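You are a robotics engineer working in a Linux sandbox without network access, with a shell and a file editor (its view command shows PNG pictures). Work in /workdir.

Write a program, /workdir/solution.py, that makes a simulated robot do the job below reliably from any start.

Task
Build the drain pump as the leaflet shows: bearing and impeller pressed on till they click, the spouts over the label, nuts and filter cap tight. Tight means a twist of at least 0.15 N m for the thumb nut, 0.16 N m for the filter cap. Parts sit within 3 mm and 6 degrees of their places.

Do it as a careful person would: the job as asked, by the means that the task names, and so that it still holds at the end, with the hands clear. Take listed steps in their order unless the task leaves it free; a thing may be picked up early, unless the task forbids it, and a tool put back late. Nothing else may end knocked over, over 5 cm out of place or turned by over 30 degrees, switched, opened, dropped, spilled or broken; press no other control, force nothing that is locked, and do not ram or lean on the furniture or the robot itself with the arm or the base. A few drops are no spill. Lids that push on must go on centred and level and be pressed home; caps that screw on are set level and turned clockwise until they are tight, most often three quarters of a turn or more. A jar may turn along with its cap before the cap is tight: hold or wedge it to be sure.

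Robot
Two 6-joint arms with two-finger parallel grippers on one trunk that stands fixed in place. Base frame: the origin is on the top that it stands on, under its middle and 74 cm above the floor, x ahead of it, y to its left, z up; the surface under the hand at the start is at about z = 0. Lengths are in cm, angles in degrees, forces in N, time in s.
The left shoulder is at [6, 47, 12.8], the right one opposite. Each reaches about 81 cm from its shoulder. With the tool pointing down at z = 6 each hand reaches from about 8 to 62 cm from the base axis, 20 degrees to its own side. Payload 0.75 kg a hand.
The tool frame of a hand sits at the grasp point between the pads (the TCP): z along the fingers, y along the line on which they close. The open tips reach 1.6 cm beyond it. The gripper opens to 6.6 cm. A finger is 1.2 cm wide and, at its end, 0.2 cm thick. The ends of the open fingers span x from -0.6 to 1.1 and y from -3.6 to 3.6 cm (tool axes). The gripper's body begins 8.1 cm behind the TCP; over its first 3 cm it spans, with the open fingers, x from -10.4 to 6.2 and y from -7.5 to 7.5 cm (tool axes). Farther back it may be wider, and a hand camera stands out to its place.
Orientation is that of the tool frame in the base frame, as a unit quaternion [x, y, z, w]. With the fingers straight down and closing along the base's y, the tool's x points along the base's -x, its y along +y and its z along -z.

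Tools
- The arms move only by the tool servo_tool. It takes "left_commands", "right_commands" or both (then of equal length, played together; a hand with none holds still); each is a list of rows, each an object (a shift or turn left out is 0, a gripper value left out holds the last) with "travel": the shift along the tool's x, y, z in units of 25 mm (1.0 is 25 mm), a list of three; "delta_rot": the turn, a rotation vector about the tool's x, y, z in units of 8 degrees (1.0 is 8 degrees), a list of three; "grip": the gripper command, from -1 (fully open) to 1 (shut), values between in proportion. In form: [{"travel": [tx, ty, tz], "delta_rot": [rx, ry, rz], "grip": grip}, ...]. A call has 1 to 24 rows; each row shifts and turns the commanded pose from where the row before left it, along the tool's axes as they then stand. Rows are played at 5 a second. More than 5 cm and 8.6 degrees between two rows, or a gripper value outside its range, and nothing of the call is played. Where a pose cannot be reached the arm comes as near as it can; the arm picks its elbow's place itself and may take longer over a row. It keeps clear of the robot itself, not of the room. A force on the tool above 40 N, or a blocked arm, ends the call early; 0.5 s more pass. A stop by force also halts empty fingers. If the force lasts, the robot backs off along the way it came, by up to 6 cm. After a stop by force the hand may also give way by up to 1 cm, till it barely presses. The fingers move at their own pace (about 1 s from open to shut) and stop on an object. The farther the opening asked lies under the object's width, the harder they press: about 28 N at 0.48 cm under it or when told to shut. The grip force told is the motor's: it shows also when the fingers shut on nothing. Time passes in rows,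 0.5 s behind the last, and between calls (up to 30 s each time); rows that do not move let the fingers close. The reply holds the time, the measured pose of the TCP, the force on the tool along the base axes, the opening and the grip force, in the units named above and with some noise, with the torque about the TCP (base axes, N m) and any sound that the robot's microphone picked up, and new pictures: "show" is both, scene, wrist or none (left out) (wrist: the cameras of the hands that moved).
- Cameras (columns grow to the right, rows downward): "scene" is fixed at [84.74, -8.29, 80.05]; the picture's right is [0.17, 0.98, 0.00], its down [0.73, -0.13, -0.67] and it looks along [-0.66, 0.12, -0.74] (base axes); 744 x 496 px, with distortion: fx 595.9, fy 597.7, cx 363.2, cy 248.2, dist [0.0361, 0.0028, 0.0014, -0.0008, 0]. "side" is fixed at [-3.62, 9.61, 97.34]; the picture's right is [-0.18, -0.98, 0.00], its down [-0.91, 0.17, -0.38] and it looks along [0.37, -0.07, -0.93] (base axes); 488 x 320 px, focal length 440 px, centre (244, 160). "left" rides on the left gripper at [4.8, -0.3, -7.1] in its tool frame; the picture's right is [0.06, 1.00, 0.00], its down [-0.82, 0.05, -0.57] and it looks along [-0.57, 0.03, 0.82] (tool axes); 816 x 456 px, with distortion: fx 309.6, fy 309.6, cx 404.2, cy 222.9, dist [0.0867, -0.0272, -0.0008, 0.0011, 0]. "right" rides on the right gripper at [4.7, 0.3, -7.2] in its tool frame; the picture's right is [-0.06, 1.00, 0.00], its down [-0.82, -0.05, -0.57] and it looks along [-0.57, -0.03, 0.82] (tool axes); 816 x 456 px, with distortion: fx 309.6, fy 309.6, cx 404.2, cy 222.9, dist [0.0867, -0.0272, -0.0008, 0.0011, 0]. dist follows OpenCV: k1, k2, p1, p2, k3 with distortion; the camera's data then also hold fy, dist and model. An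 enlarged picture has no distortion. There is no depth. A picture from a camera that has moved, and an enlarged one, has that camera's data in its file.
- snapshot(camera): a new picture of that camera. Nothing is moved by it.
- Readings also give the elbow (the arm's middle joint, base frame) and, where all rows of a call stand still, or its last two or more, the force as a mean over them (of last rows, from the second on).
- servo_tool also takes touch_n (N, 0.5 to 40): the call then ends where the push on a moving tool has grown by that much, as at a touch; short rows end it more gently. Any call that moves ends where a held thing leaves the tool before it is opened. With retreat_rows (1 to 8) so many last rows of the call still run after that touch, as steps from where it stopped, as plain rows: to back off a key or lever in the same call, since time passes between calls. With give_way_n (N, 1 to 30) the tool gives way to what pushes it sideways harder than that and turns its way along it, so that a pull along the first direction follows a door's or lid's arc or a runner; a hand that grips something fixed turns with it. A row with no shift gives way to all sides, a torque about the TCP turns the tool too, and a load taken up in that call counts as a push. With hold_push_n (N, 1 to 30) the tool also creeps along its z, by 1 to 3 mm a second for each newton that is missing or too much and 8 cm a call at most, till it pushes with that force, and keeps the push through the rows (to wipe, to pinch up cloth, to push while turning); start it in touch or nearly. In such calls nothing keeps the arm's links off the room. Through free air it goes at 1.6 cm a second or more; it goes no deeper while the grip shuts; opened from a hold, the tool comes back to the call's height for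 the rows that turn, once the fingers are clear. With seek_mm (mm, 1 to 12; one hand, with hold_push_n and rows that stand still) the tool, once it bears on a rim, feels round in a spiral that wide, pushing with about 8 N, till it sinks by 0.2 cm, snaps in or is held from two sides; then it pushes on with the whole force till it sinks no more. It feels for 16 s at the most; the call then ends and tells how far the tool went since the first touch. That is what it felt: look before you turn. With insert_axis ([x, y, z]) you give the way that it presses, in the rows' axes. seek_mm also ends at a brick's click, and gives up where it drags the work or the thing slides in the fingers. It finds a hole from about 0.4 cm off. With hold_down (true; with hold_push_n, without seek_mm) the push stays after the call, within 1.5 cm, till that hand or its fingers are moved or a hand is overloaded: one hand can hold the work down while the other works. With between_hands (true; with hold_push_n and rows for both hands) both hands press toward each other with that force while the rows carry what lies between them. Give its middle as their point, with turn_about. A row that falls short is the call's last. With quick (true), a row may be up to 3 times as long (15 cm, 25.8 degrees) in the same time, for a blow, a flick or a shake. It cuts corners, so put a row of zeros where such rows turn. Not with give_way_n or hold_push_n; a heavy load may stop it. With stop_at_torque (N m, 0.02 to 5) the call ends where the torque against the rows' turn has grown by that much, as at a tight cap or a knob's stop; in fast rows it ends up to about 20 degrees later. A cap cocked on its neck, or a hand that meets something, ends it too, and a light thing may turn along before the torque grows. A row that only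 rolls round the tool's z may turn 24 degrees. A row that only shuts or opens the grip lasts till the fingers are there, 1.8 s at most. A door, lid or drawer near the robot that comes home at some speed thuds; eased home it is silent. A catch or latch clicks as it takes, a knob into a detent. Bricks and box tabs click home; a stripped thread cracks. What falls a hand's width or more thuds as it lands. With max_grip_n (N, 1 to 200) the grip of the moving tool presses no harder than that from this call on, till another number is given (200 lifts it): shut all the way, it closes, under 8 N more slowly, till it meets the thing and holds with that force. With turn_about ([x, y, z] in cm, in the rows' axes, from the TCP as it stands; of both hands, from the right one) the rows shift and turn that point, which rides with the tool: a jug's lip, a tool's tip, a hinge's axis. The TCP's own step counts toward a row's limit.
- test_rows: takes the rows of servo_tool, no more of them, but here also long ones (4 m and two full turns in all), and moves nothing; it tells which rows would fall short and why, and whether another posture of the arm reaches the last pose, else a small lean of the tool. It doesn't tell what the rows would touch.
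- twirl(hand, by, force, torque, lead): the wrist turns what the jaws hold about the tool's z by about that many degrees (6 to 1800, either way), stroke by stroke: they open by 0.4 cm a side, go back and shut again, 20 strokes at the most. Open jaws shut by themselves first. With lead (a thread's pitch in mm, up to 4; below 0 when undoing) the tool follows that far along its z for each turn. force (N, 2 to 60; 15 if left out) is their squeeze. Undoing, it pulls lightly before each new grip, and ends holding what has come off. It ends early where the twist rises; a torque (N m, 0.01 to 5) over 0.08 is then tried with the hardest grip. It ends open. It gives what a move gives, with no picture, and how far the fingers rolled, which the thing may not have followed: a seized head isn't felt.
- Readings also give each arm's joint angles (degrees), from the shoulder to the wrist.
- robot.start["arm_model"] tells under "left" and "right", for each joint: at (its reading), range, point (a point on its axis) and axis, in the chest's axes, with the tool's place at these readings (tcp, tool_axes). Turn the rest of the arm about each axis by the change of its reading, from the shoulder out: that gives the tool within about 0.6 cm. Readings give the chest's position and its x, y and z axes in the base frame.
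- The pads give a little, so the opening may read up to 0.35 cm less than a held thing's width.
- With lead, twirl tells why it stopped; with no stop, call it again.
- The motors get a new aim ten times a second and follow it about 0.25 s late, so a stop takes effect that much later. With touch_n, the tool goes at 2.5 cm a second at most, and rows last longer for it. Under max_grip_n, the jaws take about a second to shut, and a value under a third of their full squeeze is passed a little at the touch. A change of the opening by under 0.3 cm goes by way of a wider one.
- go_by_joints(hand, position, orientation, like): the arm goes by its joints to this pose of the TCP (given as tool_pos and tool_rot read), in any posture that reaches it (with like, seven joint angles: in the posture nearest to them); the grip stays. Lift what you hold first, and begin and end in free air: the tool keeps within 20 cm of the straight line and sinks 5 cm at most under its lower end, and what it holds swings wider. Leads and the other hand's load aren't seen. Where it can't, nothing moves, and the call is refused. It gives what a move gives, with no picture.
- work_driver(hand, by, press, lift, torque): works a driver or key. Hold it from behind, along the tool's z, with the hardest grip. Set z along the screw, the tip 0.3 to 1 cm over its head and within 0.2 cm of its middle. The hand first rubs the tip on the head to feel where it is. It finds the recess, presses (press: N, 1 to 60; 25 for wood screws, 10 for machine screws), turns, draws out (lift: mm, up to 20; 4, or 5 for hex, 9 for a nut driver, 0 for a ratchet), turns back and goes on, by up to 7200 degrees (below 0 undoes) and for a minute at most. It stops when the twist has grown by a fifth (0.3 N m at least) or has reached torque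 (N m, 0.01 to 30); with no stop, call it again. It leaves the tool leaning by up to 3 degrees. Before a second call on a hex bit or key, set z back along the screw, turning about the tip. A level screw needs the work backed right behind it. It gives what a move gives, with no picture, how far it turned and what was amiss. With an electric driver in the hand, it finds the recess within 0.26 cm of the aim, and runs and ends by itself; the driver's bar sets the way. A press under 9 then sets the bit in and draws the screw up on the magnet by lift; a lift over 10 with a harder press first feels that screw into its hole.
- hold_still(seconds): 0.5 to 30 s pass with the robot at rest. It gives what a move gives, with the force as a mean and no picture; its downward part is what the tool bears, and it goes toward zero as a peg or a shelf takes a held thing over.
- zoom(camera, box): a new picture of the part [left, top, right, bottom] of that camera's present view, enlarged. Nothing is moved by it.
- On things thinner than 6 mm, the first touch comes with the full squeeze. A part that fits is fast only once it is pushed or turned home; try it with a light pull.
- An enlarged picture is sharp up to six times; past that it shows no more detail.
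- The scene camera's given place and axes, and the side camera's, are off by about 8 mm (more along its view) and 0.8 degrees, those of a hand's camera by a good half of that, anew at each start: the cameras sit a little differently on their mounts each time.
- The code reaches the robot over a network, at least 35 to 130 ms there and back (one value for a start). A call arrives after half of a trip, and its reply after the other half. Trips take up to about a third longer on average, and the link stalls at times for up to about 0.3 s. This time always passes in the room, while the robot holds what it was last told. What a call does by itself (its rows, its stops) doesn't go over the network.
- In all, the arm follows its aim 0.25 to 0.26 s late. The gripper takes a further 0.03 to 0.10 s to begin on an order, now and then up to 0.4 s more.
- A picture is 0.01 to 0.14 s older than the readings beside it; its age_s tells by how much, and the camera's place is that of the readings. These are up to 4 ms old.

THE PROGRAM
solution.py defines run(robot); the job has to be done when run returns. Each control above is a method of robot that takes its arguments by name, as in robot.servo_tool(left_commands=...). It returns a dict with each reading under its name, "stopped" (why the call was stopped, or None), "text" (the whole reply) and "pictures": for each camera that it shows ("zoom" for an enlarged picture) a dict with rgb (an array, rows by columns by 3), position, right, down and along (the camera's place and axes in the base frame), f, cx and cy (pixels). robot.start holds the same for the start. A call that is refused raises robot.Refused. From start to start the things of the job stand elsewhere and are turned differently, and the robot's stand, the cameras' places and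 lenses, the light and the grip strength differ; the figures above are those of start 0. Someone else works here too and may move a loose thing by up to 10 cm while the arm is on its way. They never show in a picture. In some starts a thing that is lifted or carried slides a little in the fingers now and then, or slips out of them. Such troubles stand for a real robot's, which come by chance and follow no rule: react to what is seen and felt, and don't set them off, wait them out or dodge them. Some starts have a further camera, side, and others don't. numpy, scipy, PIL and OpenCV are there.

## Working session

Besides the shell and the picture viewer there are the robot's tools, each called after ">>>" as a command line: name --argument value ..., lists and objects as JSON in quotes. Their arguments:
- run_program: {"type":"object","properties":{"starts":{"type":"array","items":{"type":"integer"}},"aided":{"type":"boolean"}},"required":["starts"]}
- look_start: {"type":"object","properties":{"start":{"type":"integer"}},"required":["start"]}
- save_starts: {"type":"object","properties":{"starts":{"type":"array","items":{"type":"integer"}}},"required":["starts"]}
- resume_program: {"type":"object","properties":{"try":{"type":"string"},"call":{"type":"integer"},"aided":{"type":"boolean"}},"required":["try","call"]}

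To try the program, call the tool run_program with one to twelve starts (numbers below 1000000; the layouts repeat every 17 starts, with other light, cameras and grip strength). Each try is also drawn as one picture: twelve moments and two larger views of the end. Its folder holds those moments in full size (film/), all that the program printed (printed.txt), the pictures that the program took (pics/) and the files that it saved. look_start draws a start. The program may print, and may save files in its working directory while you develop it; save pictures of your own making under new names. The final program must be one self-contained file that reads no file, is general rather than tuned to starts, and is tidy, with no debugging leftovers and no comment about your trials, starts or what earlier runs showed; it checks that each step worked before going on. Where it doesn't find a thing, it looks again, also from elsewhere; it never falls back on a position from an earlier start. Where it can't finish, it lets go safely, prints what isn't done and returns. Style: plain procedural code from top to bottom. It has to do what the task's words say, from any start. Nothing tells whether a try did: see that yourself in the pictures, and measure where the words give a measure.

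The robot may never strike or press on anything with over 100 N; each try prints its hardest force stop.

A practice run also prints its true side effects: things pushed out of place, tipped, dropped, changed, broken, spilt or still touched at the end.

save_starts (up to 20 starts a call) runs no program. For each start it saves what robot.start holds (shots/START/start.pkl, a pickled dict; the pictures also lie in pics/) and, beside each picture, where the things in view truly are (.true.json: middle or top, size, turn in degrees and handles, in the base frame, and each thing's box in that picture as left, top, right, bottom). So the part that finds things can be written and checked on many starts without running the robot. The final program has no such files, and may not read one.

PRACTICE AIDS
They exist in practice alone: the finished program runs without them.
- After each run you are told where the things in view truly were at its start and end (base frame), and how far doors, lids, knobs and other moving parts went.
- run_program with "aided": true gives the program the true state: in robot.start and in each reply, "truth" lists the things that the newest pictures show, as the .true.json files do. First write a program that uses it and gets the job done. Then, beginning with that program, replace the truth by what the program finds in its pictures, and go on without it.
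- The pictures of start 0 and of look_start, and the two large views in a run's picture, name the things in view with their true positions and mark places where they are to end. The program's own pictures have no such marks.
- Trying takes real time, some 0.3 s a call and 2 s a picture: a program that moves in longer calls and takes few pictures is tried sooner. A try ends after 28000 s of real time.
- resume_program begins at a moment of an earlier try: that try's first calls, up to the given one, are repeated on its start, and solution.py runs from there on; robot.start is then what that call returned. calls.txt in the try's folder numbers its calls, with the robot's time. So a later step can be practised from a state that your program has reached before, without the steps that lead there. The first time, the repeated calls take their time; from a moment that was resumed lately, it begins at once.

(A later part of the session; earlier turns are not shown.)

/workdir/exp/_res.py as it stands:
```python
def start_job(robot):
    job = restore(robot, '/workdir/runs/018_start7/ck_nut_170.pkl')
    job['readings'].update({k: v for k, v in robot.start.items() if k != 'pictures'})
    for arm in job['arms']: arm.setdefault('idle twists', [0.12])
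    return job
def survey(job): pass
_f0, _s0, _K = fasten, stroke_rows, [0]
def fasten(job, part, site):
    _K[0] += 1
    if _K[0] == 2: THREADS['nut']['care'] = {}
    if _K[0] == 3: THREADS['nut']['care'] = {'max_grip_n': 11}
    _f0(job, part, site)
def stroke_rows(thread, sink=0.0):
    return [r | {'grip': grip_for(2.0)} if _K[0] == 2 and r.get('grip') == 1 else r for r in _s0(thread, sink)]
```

>>> run_program --starts '[0,2,3,5,6,8,9,12,13,14,16,7]' --aided true

```text
start 0: the program ran to its end; ended at 939 s after 630 calls; force stops 0; side effects: none; picture: runs/020_start0/film.png
truly, at the start (base frame, cm): pump motor middle [27.2, 5.6, 5.6], turned 97.0 degrees; magnet rotor middle [27.6, 18.1, 4.0], turned -60.0 degrees; seal ring middle [34.3, 19.2, 2.0], turned -89.0 degrees; pump housing middle [40.6, -14.3, 4.7], turned -84.0 degrees; fluff filter middle [16.7, 34.2, 3.5], turned 163.0 degrees; brass bearing middle [34.7, 26.0, 1.5], turned 25.0 degrees; impeller middle [41.0, 19.5, 1.7], turned 29.0 degrees; thumb nut middle [22.3, -32.2, 1.7], turned 97.0 degrees; thumb nut middle [37.9, -3.2, 1.7], turned 132.0 degrees; thumb nut middle [16.9, -24.1, 1.7], turned 46.0 degrees; filter cap middle [24.1, -7.9, 2.9], turned -147.0 degrees; drain pump kit board middle [43.1, 0.8, 0.9], turned -89.0 degrees; leaflet middle [60.2, 1.1, 14.2], turned -89.0 degrees
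truly, at the end (base frame, cm): pump motor middle [21.4, 1.4, 5.6], turned 86.0 degrees; magnet rotor middle [22.5, 1.3, 4.6], turned -143.0 degrees; seal ring middle [22.5, 1.4, 5.8], turned -159.0 degrees; pump housing middle [22.6, 1.4, 9.3], turned 86.0 degrees; fluff filter middle [22.4, 1.5, 11.5], turned 86.0 degrees; brass bearing middle [22.5, 1.3, 5.8], turned -29.0 degrees; impeller middle [22.5, 1.3, 7.2], turned -81.0 degrees; thumb nut middle [16.9, 1.7, 9.7], turned 39.0 degrees; thumb nut middle [25.6, 6.0, 9.7], turned 175.0 degrees; thumb nut middle [25.0, -3.7, 9.7], turned -76.0 degrees; filter cap middle [22.5, 1.4, 13.8], turned -171.0 degrees

start 2: the program ran to its end; ended at 956 s after 682 calls; force stops 0; side effects: none; picture: runs/020_start2/film.png
truly, at the start (base frame, cm): pump motor middle [18.3, -0.6, 5.6], turned -109.0 degrees; magnet rotor middle [40.4, 17.0, 4.0], turned 112.0 degrees; seal ring middle [33.2, 16.1, 2.0], turned -90.0 degrees; pump housing middle [36.8, -22.9, 4.7], turned -90.0 degrees; fluff filter middle [43.6, 25.3, 3.5], turned 160.0 degrees; brass bearing middle [15.6, 18.5, 1.5], turned 149.0 degrees; impeller middle [35.6, 8.9, 1.7], turned 113.0 degrees; thumb nut middle [18.9, 13.8, 1.7], turned -91.0 degrees; thumb nut middle [41.0, -3.4, 1.7], turned -147.0 degrees; thumb nut middle [35.1, -35.3, 1.7], turned -126.0 degrees; filter cap middle [16.6, -26.4, 2.9], turned -179.0 degrees; drain pump kit board middle [41.5, -2.5, 0.9], turned -90.0 degrees; leaflet middle [58.6, -2.6, 14.2], turned -90.0 degrees
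truly, at the end (base frame, cm): pump motor middle [24.5, 0.8, 5.6], turned -119.0 degrees; magnet rotor middle [23.6, 1.4, 4.6], turned 83.0 degrees; seal ring middle [23.5, 1.4, 5.8], turned -130.0 degrees; pump housing middle [23.5, 1.4, 9.3], turned -119.0 degrees; fluff filter middle [23.6, 1.3, 11.5], turned 106.0 degrees; brass bearing middle [23.5, 1.4, 5.8], turned 99.0 degrees; impeller middle [23.6, 1.4, 7.2], turned 46.0 degrees; thumb nut middle [28.4, -1.3, 9.7], turned -129.0 degrees; thumb nut middle [23.4, 7.0, 9.7], turned -179.0 degrees; thumb nut middle [18.7, -1.5, 9.7], turned -125.0 degrees; filter cap middle [23.5, 1.3, 13.8], turned -161.0 degrees

start 3: the program ran to its end; ended at 1015 s after 765 calls; force stops 0; side effects: none; picture: runs/020_start3/film.png
truly, at the start (base frame, cm): pump motor middle [36.7, -6.2, 5.6], turned 154.0 degrees; magnet rotor middle [23.2, -10.2, 4.0], turned 135.0 degrees; seal ring middle [33.0, 13.7, 2.0], turned -92.0 degrees; pump housing middle [35.4, -25.4, 4.7], turned -92.0 degrees; fluff filter middle [22.7, 0.5, 3.5], turned 41.0 degrees; brass bearing middle [43.2, 15.2, 1.5], turned 152.0 degrees; impeller middle [40.2, 27.2, 1.7], turned -110.0 degrees; thumb nut middle [34.1, 6.6, 1.7], turned -89.0 degrees; thumb nut middle [14.9, -33.1, 1.7], turned -125.0 degrees; thumb nut middle [31.8, -37.1, 1.7], turned 100.0 degrees; filter cap middle [38.6, -36.7, 2.9], turned 7.0 degrees; drain pump kit board middle [40.8, -5.1, 0.9], turned -92.0 degrees; leaflet middle [57.8, -5.8, 14.2], turned -92.0 degrees
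truly, at the end (base frame, cm): pump motor middle [21.7, 0.3, 5.6], turned 94.0 degrees; magnet rotor middle [22.8, 0.4, 4.6], turned 63.0 degrees; seal ring middle [22.8, 0.5, 5.8], turned 140.0 degrees; pump housing middle [22.9, 0.5, 9.3], turned 94.0 degrees; fluff filter middle [22.7, 0.4, 11.5], turned 4.0 degrees; brass bearing middle [22.8, 0.4, 5.8], turned 18.0 degrees; impeller middle [22.8, 0.4, 7.2], turned 170.0 degrees; thumb nut middle [25.2, 5.4, 9.7], turned 121.0 degrees; thumb nut middle [25.9, -4.2, 9.7], turned 133.0 degrees; thumb nut middle [17.2, 0.0, 9.7], turned 64.0 degrees; filter cap middle [22.8, 0.5, 13.9], turned 118.0 degrees; drain pump kit board middle [40.8, -5.1, 0.9], turned -92.0 degrees
Stopped because the cap won't come tight. Not done: cap.

start 5: the program ran to its end; ended at 370 s after 298 calls; force stops 2, the hardest at 48 N; side effects: none; picture: runs/020_start5/film.png
truly, at the start (base frame, cm): pump motor middle [38.8, 1.5, 5.6], turned -176.0 degrees; magnet rotor middle [27.4, 6.0, 4.0], turned -38.0 degrees; seal ring middle [34.2, 20.3, 2.0], turned -92.0 degrees; pump housing middle [17.9, -10.2, 4.7], turned -101.0 degrees; fluff filter middle [28.5, 12.6, 3.5], turned 121.0 degrees; brass bearing middle [14.6, 4.5, 1.2], turned -94.0 degrees; impeller middle [25.8, 27.7, 1.7], turned -107.0 degrees; thumb nut middle [17.1, 9.8, 1.7], turned -151.0 degrees; thumb nut middle [15.4, -25.1, 1.7], turned -130.0 degrees; thumb nut middle [31.1, -18.2, 1.7], turned -150.0 degrees; filter cap middle [42.6, -14.3, 2.9], turned -60.0 degrees; drain pump kit board middle [42.1, 1.6, 0.9], turned -92.0 degrees; leaflet middle [59.2, 1.0, 14.2], turned -92.0 degrees
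truly, at the end (base frame, cm): pump motor middle [18.3, 6.9, 5.6], turned 176.0 degrees; magnet rotor middle [18.3, 8.0, 4.6], turned -34.0 degrees; seal ring middle [34.2, 20.3, 2.0], turned -92.0 degrees; pump housing middle [27.6, -32.7, 4.7], turned -80.0 degrees; fluff filter middle [28.5, 12.6, 3.5], turned 121.0 degrees; brass bearing middle [7.6, 4.7, 0.6], turned -97.0 degrees; impeller middle [25.8, 27.7, 1.7], turned -107.0 degrees; thumb nut middle [18.0, 15.8, 1.7], turned -158.0 degrees; thumb nut middle [15.4, -25.1, 1.7], turned -130.0 degrees; thumb nut middle [31.1, -18.2, 1.7], turned -150.0 degrees; filter cap middle [42.6, -14.3, 2.9], turned -60.0 degrees
Stopped because the bearing won't go on. Not done: bearing, impeller, ring, housing, nut, nut, nut, filter, cap.

start 6: the program ran to its end; ended at 1213 s after 898 calls; force stops 0; side effects: none; picture: runs/020_start6/film.png
truly, at the start (base frame, cm): pump motor middle [37.4, 1.5, 5.6], turned 93.0 degrees; magnet rotor middle [24.6, 24.6, 4.0], turned 103.0 degrees; seal ring middle [34.7, 13.5, 2.0], turned -90.0 degrees; pump housing middle [19.0, -5.8, 4.7], turned -179.0 degrees; fluff filter middle [12.1, 11.1, 1.9], turned 86.0 degrees; brass bearing middle [35.5, 21.1, 1.5], turned -34.0 degrees; impeller middle [15.3, 18.8, 1.4], turned 121.0 degrees; thumb nut middle [21.6, 11.8, 1.7], turned -111.0 degrees; thumb nut middle [28.6, -41.0, 1.7], turned -3.0 degrees; thumb nut middle [45.2, -15.0, 1.7], turned -77.0 degrees; filter cap middle [36.7, -15.6, 2.9], turned -33.0 degrees; drain pump kit board middle [43.2, -5.0, 0.9], turned -90.0 degrees; leaflet middle [60.3, -5.0, 14.2], turned -90.0 degrees
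truly, at the end (base frame, cm): pump motor middle [21.5, 0.4, 5.6], turned 96.0 degrees; magnet rotor middle [22.6, 0.4, 4.6], turned 36.0 degrees; seal ring middle [22.6, 0.5, 5.8], turned -148.0 degrees; pump housing middle [22.7, 0.5, 9.3], turned 96.0 degrees; fluff filter middle [22.6, 0.5, 11.5], turned 95.0 degrees; brass bearing middle [22.6, 0.5, 5.8], turned -68.0 degrees; impeller middle [22.6, 0.4, 7.2], turned 22.0 degrees; thumb nut middle [24.9, 5.6, 9.7], turned -6.0 degrees; thumb nut middle [17.0, -0.1, 9.7], turned -14.0 degrees; thumb nut middle [25.9, -4.1, 9.7], turned 175.0 degrees; filter cap middle [22.6, 0.5, 13.9], turned 155.0 degrees
Stopped because the cap won't come tight. Not done: cap.

start 8: the program ran to its end; ended at 666 s after 494 calls; force stops 0; side effects: none; picture: runs/020_start8/film.png
truly, at the start (base frame, cm): pump motor middle [21.8, -10.8, 5.6], turned 180.0 degrees; magnet rotor middle [30.4, 3.3, 4.0], turned -1.0 degrees; seal ring middle [32.1, 11.1, 2.0], turned -87.0 degrees; pump housing middle [31.6, -37.2, 4.7], turned 18.0 degrees; fluff filter middle [34.6, 26.9, 3.5], turned -150.0 degrees; brass bearing middle [26.2, 24.3, 1.5], turned -114.0 degrees; impeller middle [43.7, 1.6, 1.7], turned -86.0 degrees; thumb nut middle [43.6, -34.3, 1.7], turned 56.0 degrees; thumb nut middle [19.7, -23.1, 1.7], turned -69.0 degrees; thumb nut middle [14.8, -32.6, 1.0], turned 137.0 degrees; filter cap middle [40.3, -13.8, 2.9], turned -110.0 degrees; drain pump kit board middle [41.5, -7.0, 0.9], turned -87.0 degrees; leaflet middle [58.6, -6.1, 14.2], turned -87.0 degrees
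truly, at the end (base frame, cm): pump motor middle [21.2, -1.7, 5.6], turned 142.0 degrees; magnet rotor middle [21.9, -0.8, 4.6], turned -23.0 degrees; seal ring middle [21.9, -0.7, 5.8], turned -94.0 degrees; pump housing middle [21.9, -0.7, 9.3], turned 142.0 degrees; fluff filter middle [34.6, 26.9, 3.5], turned -150.0 degrees; brass bearing middle [21.8, -0.8, 5.8], turned -98.0 degrees; impeller middle [21.8, -0.8, 7.2], turned -113.0 degrees; thumb nut middle [18.4, -5.2, 9.7], turned 48.0 degrees; thumb nut middle [19.7, 4.4, 9.7], turned -51.0 degrees; thumb nut middle [14.8, -32.6, 1.0], turned 137.0 degrees; filter cap middle [40.3, -13.8, 2.9], turned -110.0 degrees; drain pump kit board middle [41.5, -7.0, 0.9], turned -87.0 degrees
Stopped because there is no way to take the nut. Not done: nut, filter, cap.

start 9: the program ran to its end; ended at 854 s after 681 calls; force stops 0; side effects: none; picture: runs/020_start9/film.png
truly, at the start (base frame, cm): pump motor middle [13.0, -22.9, 5.3], turned 53.0 degrees; magnet rotor middle [34.6, -14.3, 4.0], turned -58.0 degrees; seal ring middle [34.4, 15.8, 2.0], turned -90.0 degrees; pump housing middle [38.3, -23.2, 4.7], turned -90.0 degrees; fluff filter middle [39.4, 6.1, 3.5], turned -81.0 degrees; brass bearing middle [34.5, 36.0, 1.5], turned 119.0 degrees; impeller middle [46.7, 0.1, 1.7], turned -13.0 degrees; thumb nut middle [28.4, 10.2, 1.7], turned 5.0 degrees; thumb nut middle [19.1, 2.4, 1.7], turned -112.0 degrees; thumb nut middle [25.8, -14.5, 1.7], turned -164.0 degrees; filter cap middle [37.0, -33.6, 2.9], turned -175.0 degrees; drain pump kit board middle [42.9, -2.7, 0.9], turned -90.0 degrees; leaflet middle [60.0, -2.7, 14.2], turned -90.0 degrees
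truly, at the end (base frame, cm): pump motor middle [22.1, 0.4, 6.3], turned 18.0 degrees; magnet rotor middle [22.5, -0.7, 5.6], turned -41.0 degrees; seal ring middle [22.4, -0.6, 6.7], turned -117.0 degrees; pump housing middle [22.2, -0.1, 10.2], turned 18.0 degrees; fluff filter middle [39.4, 6.1, 3.5], turned -81.0 degrees; brass bearing middle [22.4, -0.6, 6.7], turned 59.0 degrees; impeller middle [22.4, -0.4, 8.1], turned 15.0 degrees; thumb nut middle [20.5, 5.2, 9.8], turned -95.0 degrees; thumb nut middle [22.6, -6.2, 1.8], turned -132.0 degrees; thumb nut middle [18.5, -4.2, 11.0], turned -168.0 degrees; filter cap middle [37.0, -33.6, 2.9], turned -175.0 degrees
Stopped because there is no way to take the nut. Not done: nut, filter, cap.

start 12: the program ran to its end; ended at 992 s after 702 calls; force stops 0; side effects: none; picture: runs/020_start12/film.png
truly, at the start (base frame, cm): pump motor middle [36.3, -6.4, 5.6], turned -92.0 degrees; magnet rotor middle [44.5, 12.7, 4.0], turned -66.0 degrees; seal ring middle [34.4, 12.2, 2.0], turned -92.0 degrees; pump housing middle [17.7, -11.6, 4.7], turned -87.0 degrees; fluff filter middle [19.5, 14.3, 3.5], turned 38.0 degrees; brass bearing middle [46.2, 1.9, 1.5], turned 142.0 degrees; impeller middle [24.4, 26.1, 1.7], turned 163.0 degrees; thumb nut middle [18.4, -31.4, 1.7], turned -95.0 degrees; thumb nut middle [40.6, -17.0, 1.7], turned -14.0 degrees; thumb nut middle [25.8, -1.5, 1.7], turned -70.0 degrees; filter cap middle [31.1, -20.4, 2.9], turned -167.0 degrees; drain pump kit board middle [42.2, -6.6, 0.9], turned -92.0 degrees; leaflet middle [59.3, -7.2, 14.2], turned -92.0 degrees
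truly, at the end (base frame, cm): pump motor middle [24.8, 0.6, 5.6], turned -110.0 degrees; magnet rotor middle [23.8, 1.0, 4.6], turned -91.0 degrees; seal ring middle [23.8, 1.0, 5.8], turned 172.0 degrees; pump housing middle [23.8, 1.0, 9.3], turned -110.0 degrees; fluff filter middle [23.9, 1.1, 11.5], turned 70.0 degrees; brass bearing middle [23.8, 0.9, 5.8], turned 84.0 degrees; impeller middle [23.8, 1.0, 7.2], turned 126.0 degrees; thumb nut middle [22.8, 6.4, 9.7], turned -90.0 degrees; thumb nut middle [29.0, -1.0, 9.7], turned -69.0 degrees; thumb nut middle [19.5, -2.7, 9.7], turned -68.0 degrees; filter cap middle [23.8, 1.0, 13.8], turned -67.0 degrees; drain pump kit board middle [42.2, -6.6, 0.9], turned -92.0 degrees
Stopped because the cap won't come tight. Not done: cap.

start 13: the program ran to its end; ended at 430 s after 331 calls; force stops 0; side effects: none; picture: runs/020_start13/film.png
truly, at the start (base frame, cm): pump motor middle [36.8, 1.4, 5.6], turned 150.0 degrees; magnet rotor middle [31.9, -10.1, 4.0], turned 60.0 degrees; seal ring middle [34.1, 15.0, 2.0], turned -92.0 degrees; pump housing middle [41.0, -25.2, 4.7], turned 1.0 degrees; fluff filter middle [11.6, 4.6, 1.9], turned -96.0 degrees; brass bearing middle [17.2, 22.7, 1.5], turned 26.0 degrees; impeller middle [15.8, 10.9, 1.7], turned 75.0 degrees; thumb nut middle [25.0, -1.2, 1.7], turned 147.0 degrees; thumb nut middle [22.6, -9.4, 1.7], turned -170.0 degrees; thumb nut middle [16.4, -18.8, 1.7], turned 8.0 degrees; filter cap middle [25.4, -35.7, 2.9], turned -28.0 degrees; drain pump kit board middle [42.0, -3.7, 0.9], turned -92.0 degrees; leaflet middle [59.1, -4.3, 14.2], turned -92.0 degrees
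truly, at the end (base frame, cm): pump motor middle [23.8, 0.0, 5.6], turned 165.0 degrees; magnet rotor middle [24.1, 1.0, 4.6], turned 76.0 degrees; seal ring middle [34.1, 15.0, 2.0], turned -92.0 degrees; pump housing middle [41.0, -25.2, 4.7], turned 1.0 degrees; fluff filter middle [11.6, 4.6, 1.9], turned -96.0 degrees; brass bearing middle [24.0, -0.2, 6.8], turned -4.0 degrees; impeller middle [15.8, 10.9, 1.7], turned 75.0 degrees; thumb nut middle [29.5, 27.6, 1.7], turned 151.0 degrees; thumb nut middle [22.6, -9.4, 1.7], turned -170.0 degrees; thumb nut middle [16.4, -18.8, 1.7], turned 8.0 degrees; filter cap middle [25.4, -35.7, 2.9], turned -28.0 degrees
Stopped because the bearing is nowhere to be seen. Not done: bearing, impeller, ring, housing, nut, nut, nut, filter, cap.

start 14: the program ran to its end; ended at 900 s after 630 calls; force stops 0; side effects: none; picture: runs/020_start14/film.png
truly, at the start (base frame, cm): pump motor middle [16.1, 1.0, 5.6], turned 78.0 degrees; magnet rotor middle [24.5, 24.2, 4.0], turned 96.0 degrees; seal ring middle [34.9, 17.3, 2.0], turned -90.0 degrees; pump housing middle [14.8, -21.6, 4.5], turned 168.0 degrees; fluff filter middle [14.7, 15.7, 3.0], turned -121.0 degrees; brass bearing middle [44.3, 6.2, 1.5], turned 35.0 degrees; impeller middle [45.3, 30.0, 1.7], turned -99.0 degrees; thumb nut middle [45.7, 11.3, 1.7], turned 27.0 degrees; thumb nut middle [38.1, -12.2, 1.7], turned -68.0 degrees; thumb nut middle [36.8, -33.9, 1.7], turned 6.0 degrees; filter cap middle [30.6, 0.9, 2.9], turned 136.0 degrees; drain pump kit board middle [43.4, -1.2, 0.9], turned -90.0 degrees; leaflet middle [60.5, -1.3, 14.2], turned -90.0 degrees
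truly, at the end (base frame, cm): pump motor middle [24.2, 2.4, 5.6], turned -70.0 degrees; magnet rotor middle [23.1, 2.0, 4.6], turned -61.0 degrees; seal ring middle [23.1, 2.0, 5.8], turned 155.0 degrees; pump housing middle [23.1, 2.1, 9.3], turned -70.0 degrees; fluff filter middle [23.2, 2.2, 11.5], turned -176.0 degrees; brass bearing middle [23.1, 2.0, 5.8], turned -109.0 degrees; impeller middle [23.1, 2.0, 7.2], turned 127.0 degrees; thumb nut middle [28.4, 3.9, 9.7], turned -113.0 degrees; thumb nut middle [18.9, 5.7, 9.7], turned -174.0 degrees; thumb nut middle [22.1, -3.5, 9.7], turned -120.0 degrees; filter cap middle [23.2, 2.1, 13.8], turned 47.0 degrees

start 16: the program ran to its end; ended at 939 s after 648 calls; force stops 0; side effects: none; picture: runs/020_start16/film.png
truly, at the start (base frame, cm): pump motor middle [17.2, 2.1, 5.7], turned -90.0 degrees; magnet rotor middle [42.7, 1.3, 4.0], turned -82.0 degrees; seal ring middle [35.3, 17.6, 2.0], turned -90.0 degrees; pump housing middle [43.2, -29.0, 4.7], turned 174.0 degrees; fluff filter middle [35.8, 2.4, 3.5], turned 152.0 degrees; brass bearing middle [28.8, -6.7, 1.5], turned 37.0 degrees; impeller middle [43.6, 13.1, 1.7], turned -175.0 degrees; thumb nut middle [29.7, -35.6, 1.7], turned -153.0 degrees; thumb nut middle [37.8, -9.7, 1.7], turned -35.0 degrees; thumb nut middle [26.7, -11.7, 1.7], turned -46.0 degrees; filter cap middle [18.5, -29.7, 2.9], turned 133.0 degrees; drain pump kit board middle [43.8, -0.9, 0.9], turned -90.0 degrees; leaflet middle [60.9, -0.9, 14.2], turned -90.0 degrees
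truly, at the end (base frame, cm): pump motor middle [24.0, 1.2, 5.6], turned -112.0 degrees; magnet rotor middle [23.0, 1.6, 4.6], turned 121.0 degrees; seal ring middle [22.9, 1.6, 5.8], turned 112.0 degrees; pump housing middle [22.9, 1.6, 9.3], turned -112.0 degrees; fluff filter middle [22.9, 1.6, 11.5], turned 113.0 degrees; brass bearing middle [23.0, 1.6, 5.8], turned -115.0 degrees; thumb nut middle [18.6, -1.9, 9.7], turned 35.0 degrees; thumb nut middle [22.2, 7.1, 9.7], turned -166.0 degrees; thumb nut middle [28.2, -0.5, 9.7], turned 49.0 degrees; filter cap middle [23.0, 1.6, 13.8], turned 37.0 degrees

start 7: the program ran to its end; ended at 896 s after 625 calls; force stops 0; side effects: none; picture: runs/020_start7/film.png
truly, at the start (base frame, cm): pump motor middle [23.8, -3.5, 5.6], turned -166.0 degrees; magnet rotor middle [24.9, -22.1, 4.0], turned -50.0 degrees; seal ring middle [34.1, 14.8, 2.0], turned -91.0 degrees; pump housing middle [37.4, -24.3, 4.7], turned -91.0 degrees; fluff filter middle [29.3, 30.8, 3.5], turned 5.0 degrees; brass bearing middle [25.8, 23.4, 1.5], turned 54.0 degrees; impeller middle [18.1, 24.1, 1.7], turned 129.0 degrees; thumb nut middle [26.8, -42.6, 1.7], turned -94.0 degrees; thumb nut middle [40.6, 3.8, 1.7], turned -9.0 degrees; thumb nut middle [36.1, -15.0, 1.7], turned -113.0 degrees; filter cap middle [18.1, -35.8, 2.9], turned 109.0 degrees; drain pump kit board middle [42.3, -3.8, 0.9], turned -91.0 degrees; leaflet middle [59.4, -4.1, 14.2], turned -91.0 degrees
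truly, at the end (base frame, cm): pump motor middle [21.9, 0.3, 5.6], turned 152.0 degrees; magnet rotor middle [22.5, 1.3, 4.6], turned -47.0 degrees; seal ring middle [22.4, 1.3, 5.8], turned -105.0 degrees; pump housing middle [22.4, 1.5, 9.3], turned 152.0 degrees; fluff filter middle [22.4, 1.5, 11.5], turned -73.0 degrees; brass bearing middle [22.4, 1.3, 5.8], turned -9.0 degrees; impeller middle [22.5, 1.3, 7.2], turned 136.0 degrees; thumb nut middle [19.8, -3.6, 9.7], turned -65.0 degrees; thumb nut middle [19.5, 6.1, 9.7], turned -54.0 degrees; thumb nut middle [28.0, 1.5, 9.7], turned -152.0 degrees; filter cap middle [22.4, 1.4, 13.8], turned 149.0 degrees
```

```bash
cd /workdir && wc -l src/*.py && cat build.sh nl.sh resume.sh
```

```text
   88 src/a_head.py
  112 src/b_geom.py
   94 src/c_models.py
  205 src/d_fit.py
  185 src/e_arm.py
  250 src/f_see.py
   82 src/g_room.py
  128 src/h_find.py
  184 src/i_hand.py
  248 src/j_fit.py
   95 src/k_main.py
   66 src/trace.py
 1737 total
#!/bin/sh
# build.sh [exp] : dev build ; build.sh final : clean build
cd /workdir
if [ "$1" = final ]; then cat src/[a-k]_*.py | grep -v '# DEV$' > solution.py
else cat src/[a-k]_*.py src/trace.py ${1:+exp/$1.py} > solution.py; fi
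python -c "import ast;ast.parse(open('solution.py').read())" && wc -l solution.py
#!/bin/sh
# nl.sh RUN from_call to_call : compact log
awk -v a=$2 -v b=${3:-99999} '{n=substr($1,2)+0; if(n>=a&&n<=b)print}' runs/$1/log.txt | sed 's/ gf [0-9.]*//; s/servo_tool stopped//; s/; the commanded pose is now the measured one//; s/np.float64//g; s/array//g; s/ q \[.* \([-0-9.]*\) *\]$/ q6 \1/; s/  */ /g' | grep -v "TRUTH [a-z]" | cut -c1-${W:-190}
#!/bin/sh
# resume.sh RUN CALL [extra exp] : dev build that continues from a checkpoint
cd /workdir
cat > exp/_res.py <<EOT
def start_job(robot):
    job = restore(robot, '$(ls /workdir/runs/$1/ck_*_$2.pkl | head -1)')
    job['readings'].update({k: v for k, v in robot.start.items() if k != 'pictures'})

    return job
def survey(job): pass
EOT
[ -n "$3" ] && cat exp/$3.py >> exp/_res.py
./build.sh _res
```

```bash
cd /workdir && cat src/a_head.py src/b_geom.py src/c_models.py
```

```text
"""Builds the drain pump: rotor, bearing, impeller, seal ring, housing, thumb nuts, filter and cap.

Every part is located by fitting a 3-D model of its edges to the pictures. Lengths are in cm, angles in degrees;
a pose is a 4 x 4 matrix.
"""
import cv2
import numpy as np
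from scipy.ndimage import gaussian_filter1d
from scipy.spatial import ConvexHull
from scipy.spatial.transform import Rotation

UP = np.array([0.0, 0.0, 1.0])


# ---------------------------------------------------------------- poses

def shift(x=0.0, y=0.0, z=0.0):
    pose = np.eye(4)
    pose[:3, 3] = x, y, z
    return pose


def turn(axis, degrees):
    i, j = {'x': (1, 2), 'y': (2, 0), 'z': (0, 1)}[axis]
    pose = np.eye(4)
    pose[i, i] = pose[j, j] = np.cos(np.radians(degrees))
    pose[j, i] = np.sin(np.radians(degrees))
    pose[i, j] = -pose[j, i]
    return pose


def unit(vector):
    return np.asarray(vector, float) / (np.linalg.norm(vector, axis=-1, keepdims=True) + 1e-12)


def inverse(pose):
    result = np.eye(4)
    result[:3, :3] = pose[:3, :3].T
    result[:3, 3] = -pose[:3, :3].T @ pose[:3, 3]
    return result


def apply(pose, points):
    return np.asarray(points, float) @ pose[:3, :3].T + pose[:3, 3]


def nudged(pose, step):
    """The pose shifted by step[:3] and turned about its own origin by the rotation vector step[3:] (radians)."""
    result = pose.copy()
    result[:3, :3] = Rotation.from_rotvec(step[3:]).as_matrix() @ pose[:3, :3]
    result[:3, 3] += step[:3]
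    return result


def step_between(start, end):
    return np.r_[end[:3, 3] - start[:3, 3], Rotation.from_matrix(end[:3, :3] @ start[:3, :3].T).as_rotvec()]


def cross_matrix(v):
    return np.array([[0, -v[2], v[1]], [v[2], 0, -v[0]], [-v[1], v[0], 0.0]])


def wrapped(angle, period=360.0):
    return (angle + period / 2) % period - period / 2


def angle_between(a, b):
    return np.degrees(np.arctan2(np.linalg.norm(np.cross(a, b)), np.dot(a, b)))


def heading(vector):
    return np.degrees(np.arctan2(vector[1], vector[0]))


def tilt(pose):
    return angle_between(pose[:3, 2], UP)


def swung(pose, old, new):
    """The pose turned about its origin by the least rotation that takes the direction old to new."""
    return nudged(pose, np.r_[0, 0, 0, unit(np.cross(old, new)) * np.radians(angle_between(old, new))])


def spread(across, height, lean, spin):
    """Covariance of a pose from its standard deviations in cm and degrees."""
    return np.diag(np.r_[across, across, height, np.radians([lean, lean, spin])] ** 2)


# ---------------------------------------------------------------- solids and their visible edges

def lathe(profile, place=np.eye(4), smooth=()):
    """A turned solid; the profile runs through (radius, height) with the material on its left."""
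    return {'profile': np.array(profile, float), 'place': place, 'smooth': smooth}


def block(corners, place=np.eye(4), drawn=True):
    """The convex solid spanned by the corners, with its planes and its sharp edges."""
    points = apply(place, corners)
    hull = ConvexHull(points)
    edges = []
    for face, neighbours in enumerate(hull.neighbors):
        for other in neighbours:
            if drawn and other > face and hull.equations[face, :3] @ hull.equations[other, :3] < 0.85:
                edges.append(sorted(set(hull.simplices[face]) & set(hull.simplices[other])))
    return {'planes': np.unique(hull.equations.round(6), axis=0), 'edges': [points[edge] for edge in sorted(edges)],
            'corners': points}


def box(xs, ys, zs, place=np.eye(4), drawn=True):
    return block([(x, y, z) for x in xs for y in ys for z in zs], place, drawn)


def fractions(length, spacing, least=1):
    count = max(least, int(round(length / spacing)))
    return (np.arange(count) + 0.5) / count


def make_model(solids, spacing):
    """Collects the solids and samples points and tangents along their sharp edges."""
    points, tangents = [np.zeros((0, 3))], [np.zeros((0, 3))]
    for solid in solids:
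        for a, b in solid.get('edges', ()):
            along = fractions(np.linalg.norm(b - a), spacing)[:, None]
            points.append(a + along * (b - a))
            tangents.append(np.tile(unit(b - a), (len(along), 1)))
        for index, (radius, height) in enumerate(solid.get('profile', ())):
            closing = index > 0 and np.allclose(solid['profile'][0], (radius, height))
            if radius > 0 and index not in solid['smooth'] and not closing:
                angle = 2 * np.pi * fractions(2 * np.pi * radius, spacing, 12)
                cos, sin, zero = np.cos(angle), np.sin(angle), np.zeros(len(angle))
                points.append(apply(solid['place'], np.c_[radius * cos, radius * sin, zero + height]))
                tangents.append(np.c_[-sin, cos, zero] @ solid['place'][:3, :3].T)
    return {'solids': solids, 'spacing': spacing, 'points': np.vstack(points), 'tangents': np.vstack(tangents)}


def hides(model, eye, points):
    """Which of the points (in the model's frame) the model hides from the eye."""
    hidden = np.zeros(len(points), bool)
    reach = np.linalg.norm(eye - points, axis=1, keepdims=True)
    rays = (eye - points) / reach
    with np.errstate(divide='ignore', invalid='ignore'):
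        for solid in model['solids']:
            if 'planes' in solid:
                normals, offsets = solid['planes'][:, :3], solid['planes'][:, 3]
                rate = rays @ normals.T + 1e-12
                crossing = -(points @ normals.T + offsets + 0.004) / rate
                enter = np.where(rate < 0, crossing, 0).max(axis=1, initial=0)
                hidden |= enter < np.minimum(np.where(rate > 0, crossing, np.inf).min(axis=1), reach[:, 0])
            if 'profile' not in solid:
                continue
            p, d = apply(inverse(solid['place']), points), rays @ solid['place'][:3, :3]
            (r0, z0), (dr, dz) = solid['profile'][:-1].T, np.diff(solid['profile'], axis=0).T
            flat = np.abs(dz) < 1e-6
            slope = dr / np.where(flat, 1, dz)
            radius, growth = r0 + slope * (p[:, 2:] - z0), slope * d[:, 2:]
            a = d[:, :1] ** 2 + d[:, 1:2] ** 2 - growth ** 2
            b = p[:, :1] * d[:, :1] + p[:, 1:2] * d[:, 1:2] - radius * growth
            root = np.sqrt(b * b - a * (p[:, :1] ** 2 + p[:, 1:2] ** 2 - radius ** 2))
            for sign in (-1, 1):
                t = np.where(flat, (z0 - p[:, 2:]) / d[:, 2:], (-b + sign * root) / a)
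                r = np.hypot(p[:, :1] + t * d[:, :1], p[:, 1:2] + t * d[:, 1:2])
                along = np.where(flat, (r - r0) / dr, (p[:, 2:] + t * d[:, 2:] - z0) / dz)
                hidden |= ((t > 0.02) & (t < reach) & (along >= 0) & (along <= 1)).any(axis=1)
    return hidden


def outlines(model, eye):
    """Points and tangents where the turned surfaces curve out of sight."""
    points, tangents = [np.zeros((0, 3))], [np.zeros((0, 3))]
    for solid in model['solids']:
        if 'profile' not in solid:
            continue
        x, y, z = apply(inverse(solid['place']), eye)
        for (r0, z0), (r1, z1) in zip(solid['profile'][:-1], solid['profile'][1:]):
            if z1 - z0 < 0.15 or max(r0, r1) == 0:
                continue
            cosine = (r0 + (r1 - r0) / (z1 - z0) * (z - z0)) / max(np.hypot(x, y), 1e-6)
            for sign in (-1, 1) if abs(cosine) < 0.95 else ():
                angle = np.arctan2(y, x) + sign * np.arccos(cosine)
                a, b = apply(solid['place'], [(r * np.cos(angle), r * np.sin(angle), h) for r, h in ((r0, z0), (r1, z1))])
                along = fractions(z1 - z0, model['spacing'])[:, None]
                points.append(a + along * (b - a))
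                tangents.append(np.tile(unit(b - a), (len(along), 1)))
    return np.vstack(points), np.vstack(tangents)


def visible_edges(model, pose, view, screens=(), margin=3):
    """The model's edge points and tangents (its own frame) that the view shows past the screening (model, pose) pairs."""
    eye = apply(inverse(pose), view['pose'][:3, 3])
    points, tangents = (np.vstack(pair) for pair in zip((model['points'], model['tangents']), outlines(model, eye)))
    keep = np.abs((unit(eye - points) * tangents).sum(axis=1)) < 0.97
    if margin is not None:
        keep &= in_view(view, apply(pose, points), margin)
    points, tangents = points[keep], tangents[keep]
    for screen, place in [(model, pose), *screens]:
        keep = ~hides(screen, apply(inverse(place), view['pose'][:3, 3]), apply(inverse(place) @ pose, points))
        points, tangents = points[keep], tangents[keep]
    return points, tangents


# ---------------------------------------------------------------- the parts of the kit

POST_CIRCLE = 5.6
POSTS = [turn('z', angle) @ shift(y=POST_CIRCLE) for angle in (0, 120, 240)]


def motor_solids():
    """The origin lies under the bore; the label faces -y."""
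    corners = [(5.8, 6.2), (-5.8, 6.2), (-5.8, -4.0), (5.8, -4.0)]
    plate = [(x + 0.78 * np.cos(a), y + 0.78 * np.sin(a), z) for k, (x, y) in enumerate(corners)
             for a in np.radians(90 * k + np.arange(0, 91, 22.5)) for z in (0.03, 0.28)]
    solids = [block(plate),
              lathe([(0, 4.0), (3.7, 4.0), (3.7, 4.59), (2.7, 4.59), (2.7, 5.28), (2.58, 5.4), (2.39, 5.4), (2.39, 4.59),
                     (1.065, 4.59), (1.065, 0.4), (0, 0.4)], smooth=(9,)),
              box((-2.2, 2.2), (-2, 2), (0.3, 3.9), drawn=False),
              box((-3.1, 3.1), (-4.0, -1.2), (0.3, 3.4), drawn=False),
              box((-2.44, 2.44), (-4.78, -4.03), (0.3, 2.84))]
    for post in POSTS:
        solids.append(lathe([(0.59, 0.3), (0.59, 7.63), (0.293, 7.63), (0.293, 9.2), (0.193, 9.3), (0, 9.3)], post, (3,)))
        solids.append(box((-0.385, 0.385), (-2.0, -0.4), (4.02, 4.585), post))
    return solids


def housing_solids(place):
    """The spouts face -y."""
    solids = [lathe([(0, 0.06), (3.5, 0.06), (3.5, 3.33), (3.3, 3.5), (2.5, 3.5), (2.5, 7.59), (1.98, 7.59), (1.98, 3.5),
                     (1.25, 3.5), (1.25, 0.5), (0, 0.5)], place, (3, 7, 9))]
    for post in (place @ post for post in POSTS):
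        solids.append(lathe([(0.354, 3.1), (1.005, 3.1), (1.005, 3.47), (0.354, 3.47), (0.354, 3.1)], post))
        solids.append(box((-0.79, 0.79), (-2.5, -0.6), (3.105, 3.465), post))
        solids.append(box((-0.76, 0.76), (-2.5, -0.6), (3.05, 3.52), post, drawn=False))
    for height, radius, end in ((5.1, 1.4, 6.2), (1.8, 1.0, 6.77)):
        solids.append(lathe([(radius, 2.2), (radius, end - 0.62), (radius + 0.12, end - 0.6), (radius, end),
                             (radius - 0.21, end), (radius - 0.21, 2.2)], place @ shift(z=height) @ turn('x', 90),
                            (0, 1, 5)))
    return solids


MODELS = {
    'motor': make_model(motor_solids(), 0.25),
    'rotor': make_model([lathe([(0, 0.03), (0.945, 0.03), (0.945, 3.55), (0.298, 3.56), (0.298, 6.12), (0.208, 6.2),
                                (0, 6.2)], smooth=(4,))], 0.1),
    'bearing': make_model([lathe([(0.33, 0), (1.0, 0), (1.0, 0.36), (1.395, 0.36), (1.395, 1.12), (1.315, 1.2),
                                  (0.33, 1.2), (0.33, 0)])], 0.08),
    'impeller': make_model([lathe([(0, 0.03), (1.7, 0.03), (1.7, 0.285), (0.6, 0.285), (0.6, 1.57), (0, 1.57)])]
                           + [box((0.4, 1.695), (-0.113, 0.113), (0.285, 1.51), turn('z', a)) for a in (0, 90, 180, 270)], 0.1),
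    'ring': make_model([lathe([(2.755, 0.07), (3.1, 0.07), (3.1, 0.43), (2.755, 0.43), (2.755, 0.07)])], 0.2),
    'housing': make_model(housing_solids(shift()), 0.2),
    'nut': make_model([lathe([(0.33, 0), (0.7, 0), (0.7, 0.4), (1.1, 0.4), (1.1, 1.52), (1.02, 1.6), (0.33, 1.6),
                              (0.33, 0)])], 0.07),
    'filter': make_model([lathe([(0, 0), (1.7, 0), (1.905, 0.21), (0, 0.21)]), lathe([(1.75, 3.5), (1.75, 0.2)], smooth=(0, 1)),
                          {'edges': [apply(turn('z', angle), [(1.885, y, 0.35), (1.885, y, 3.5)])
                                     for angle in range(0, 360, 30) for y in (-0.145, 0.145)]},
                          lathe([(0, 3.5), (1.905, 3.5), (1.905, 3.76), (1.85, 3.81), (0, 3.81)], smooth=(3,)),
                          box((-1.075, 1.075), (-0.233, 0.233), (3.81, 5.18))], 0.14),
    'cap': make_model([lathe([(0, 0.05), (2.895, 0.05), (2.895, 2.68), (2.775, 2.8), (0, 2.8)]),
                       box((-2.115, 2.115), (-0.385, 0.385), (2.8, 3.88))], 0.15),
    'collar': make_model([lathe([(0.99, 0), (1.405, 0), (1.405, 0.7), (0.99, 0.7), (0.99, 0)])], 0.1),
}
HOUSED_MOTOR = make_model(motor_solids() + housing_solids(shift(z=4.56)), 0.25)
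SYMMETRY = {'motor': 360, 'rotor': 0, 'bearing': 0, 'impeller': 90, 'ring': 0, 'housing': 360, 'nut': 0, 'filter': 180,
            'cap': 180, 'collar': 0}
# The ranges of log(red / green) and log(blue / green); parts that aren't listed are grey.
GREY = ((-0.5, 0.25), (-0.4, 0.3))
COLOURS = {'bearing': ((-0.15, 0.7), (-3.0, -0.5)), 'impeller': ((-2.5, -0.4), (-1.5, -0.1)), 'ring': ((0.15, 2.2), (-0.8, 0.2)),
           'filter': ((-1.8, -0.25), (0.2, 1.2)), 'collar': ((0.0, 0.45), (-0.85, -0.18))}
TIP = np.array([0.3, 0.0, 1.6])


def finger_corners(gap, side, length):
    """A finger's near and far, inner and outer corners at a length behind its tip, in the tool frame."""
    return [(x, side * (gap / 2 + y), TIP[2] - length) for x in (TIP[0] + 0.515 + 0.19 * length, TIP[0] - 0.515 - 0.355 * length)
            for y in (0.097 * length, 0.08 + 0.47 * length)]


def finger_outline(gap):
    """The finger edges that stand out against the board in the hand's own camera."""
    edges = []
    for side in (-1, 1):
        tip, back = np.array(finger_corners(gap, side, 0)), np.array(finger_corners(gap, side, 3))
        edges += [(tip[0], tip[2]), (tip[1], back[1]), (tip[2], back[2])]
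    return make_model([{'edges': edges}], 0.1)


def finger_screen(gap):
    """What the fingers hide from the hand's own camera."""
    solids = []
    for side in (-1, 1):
        solids.append(block(finger_corners(gap - 0.08, side, -0.06) + finger_corners(gap, side, 7.5), shift(x=0.03), False))
        solids.append(block([(x, side * (gap / 2 + y), z) for x, z in ((1.5, -2.0), (2.6, -3.6), (2.6, -7.5), (-2, -7.5))
                             for y in (0.5, 5)], drawn=False))
    return make_model(solids, 1)
```

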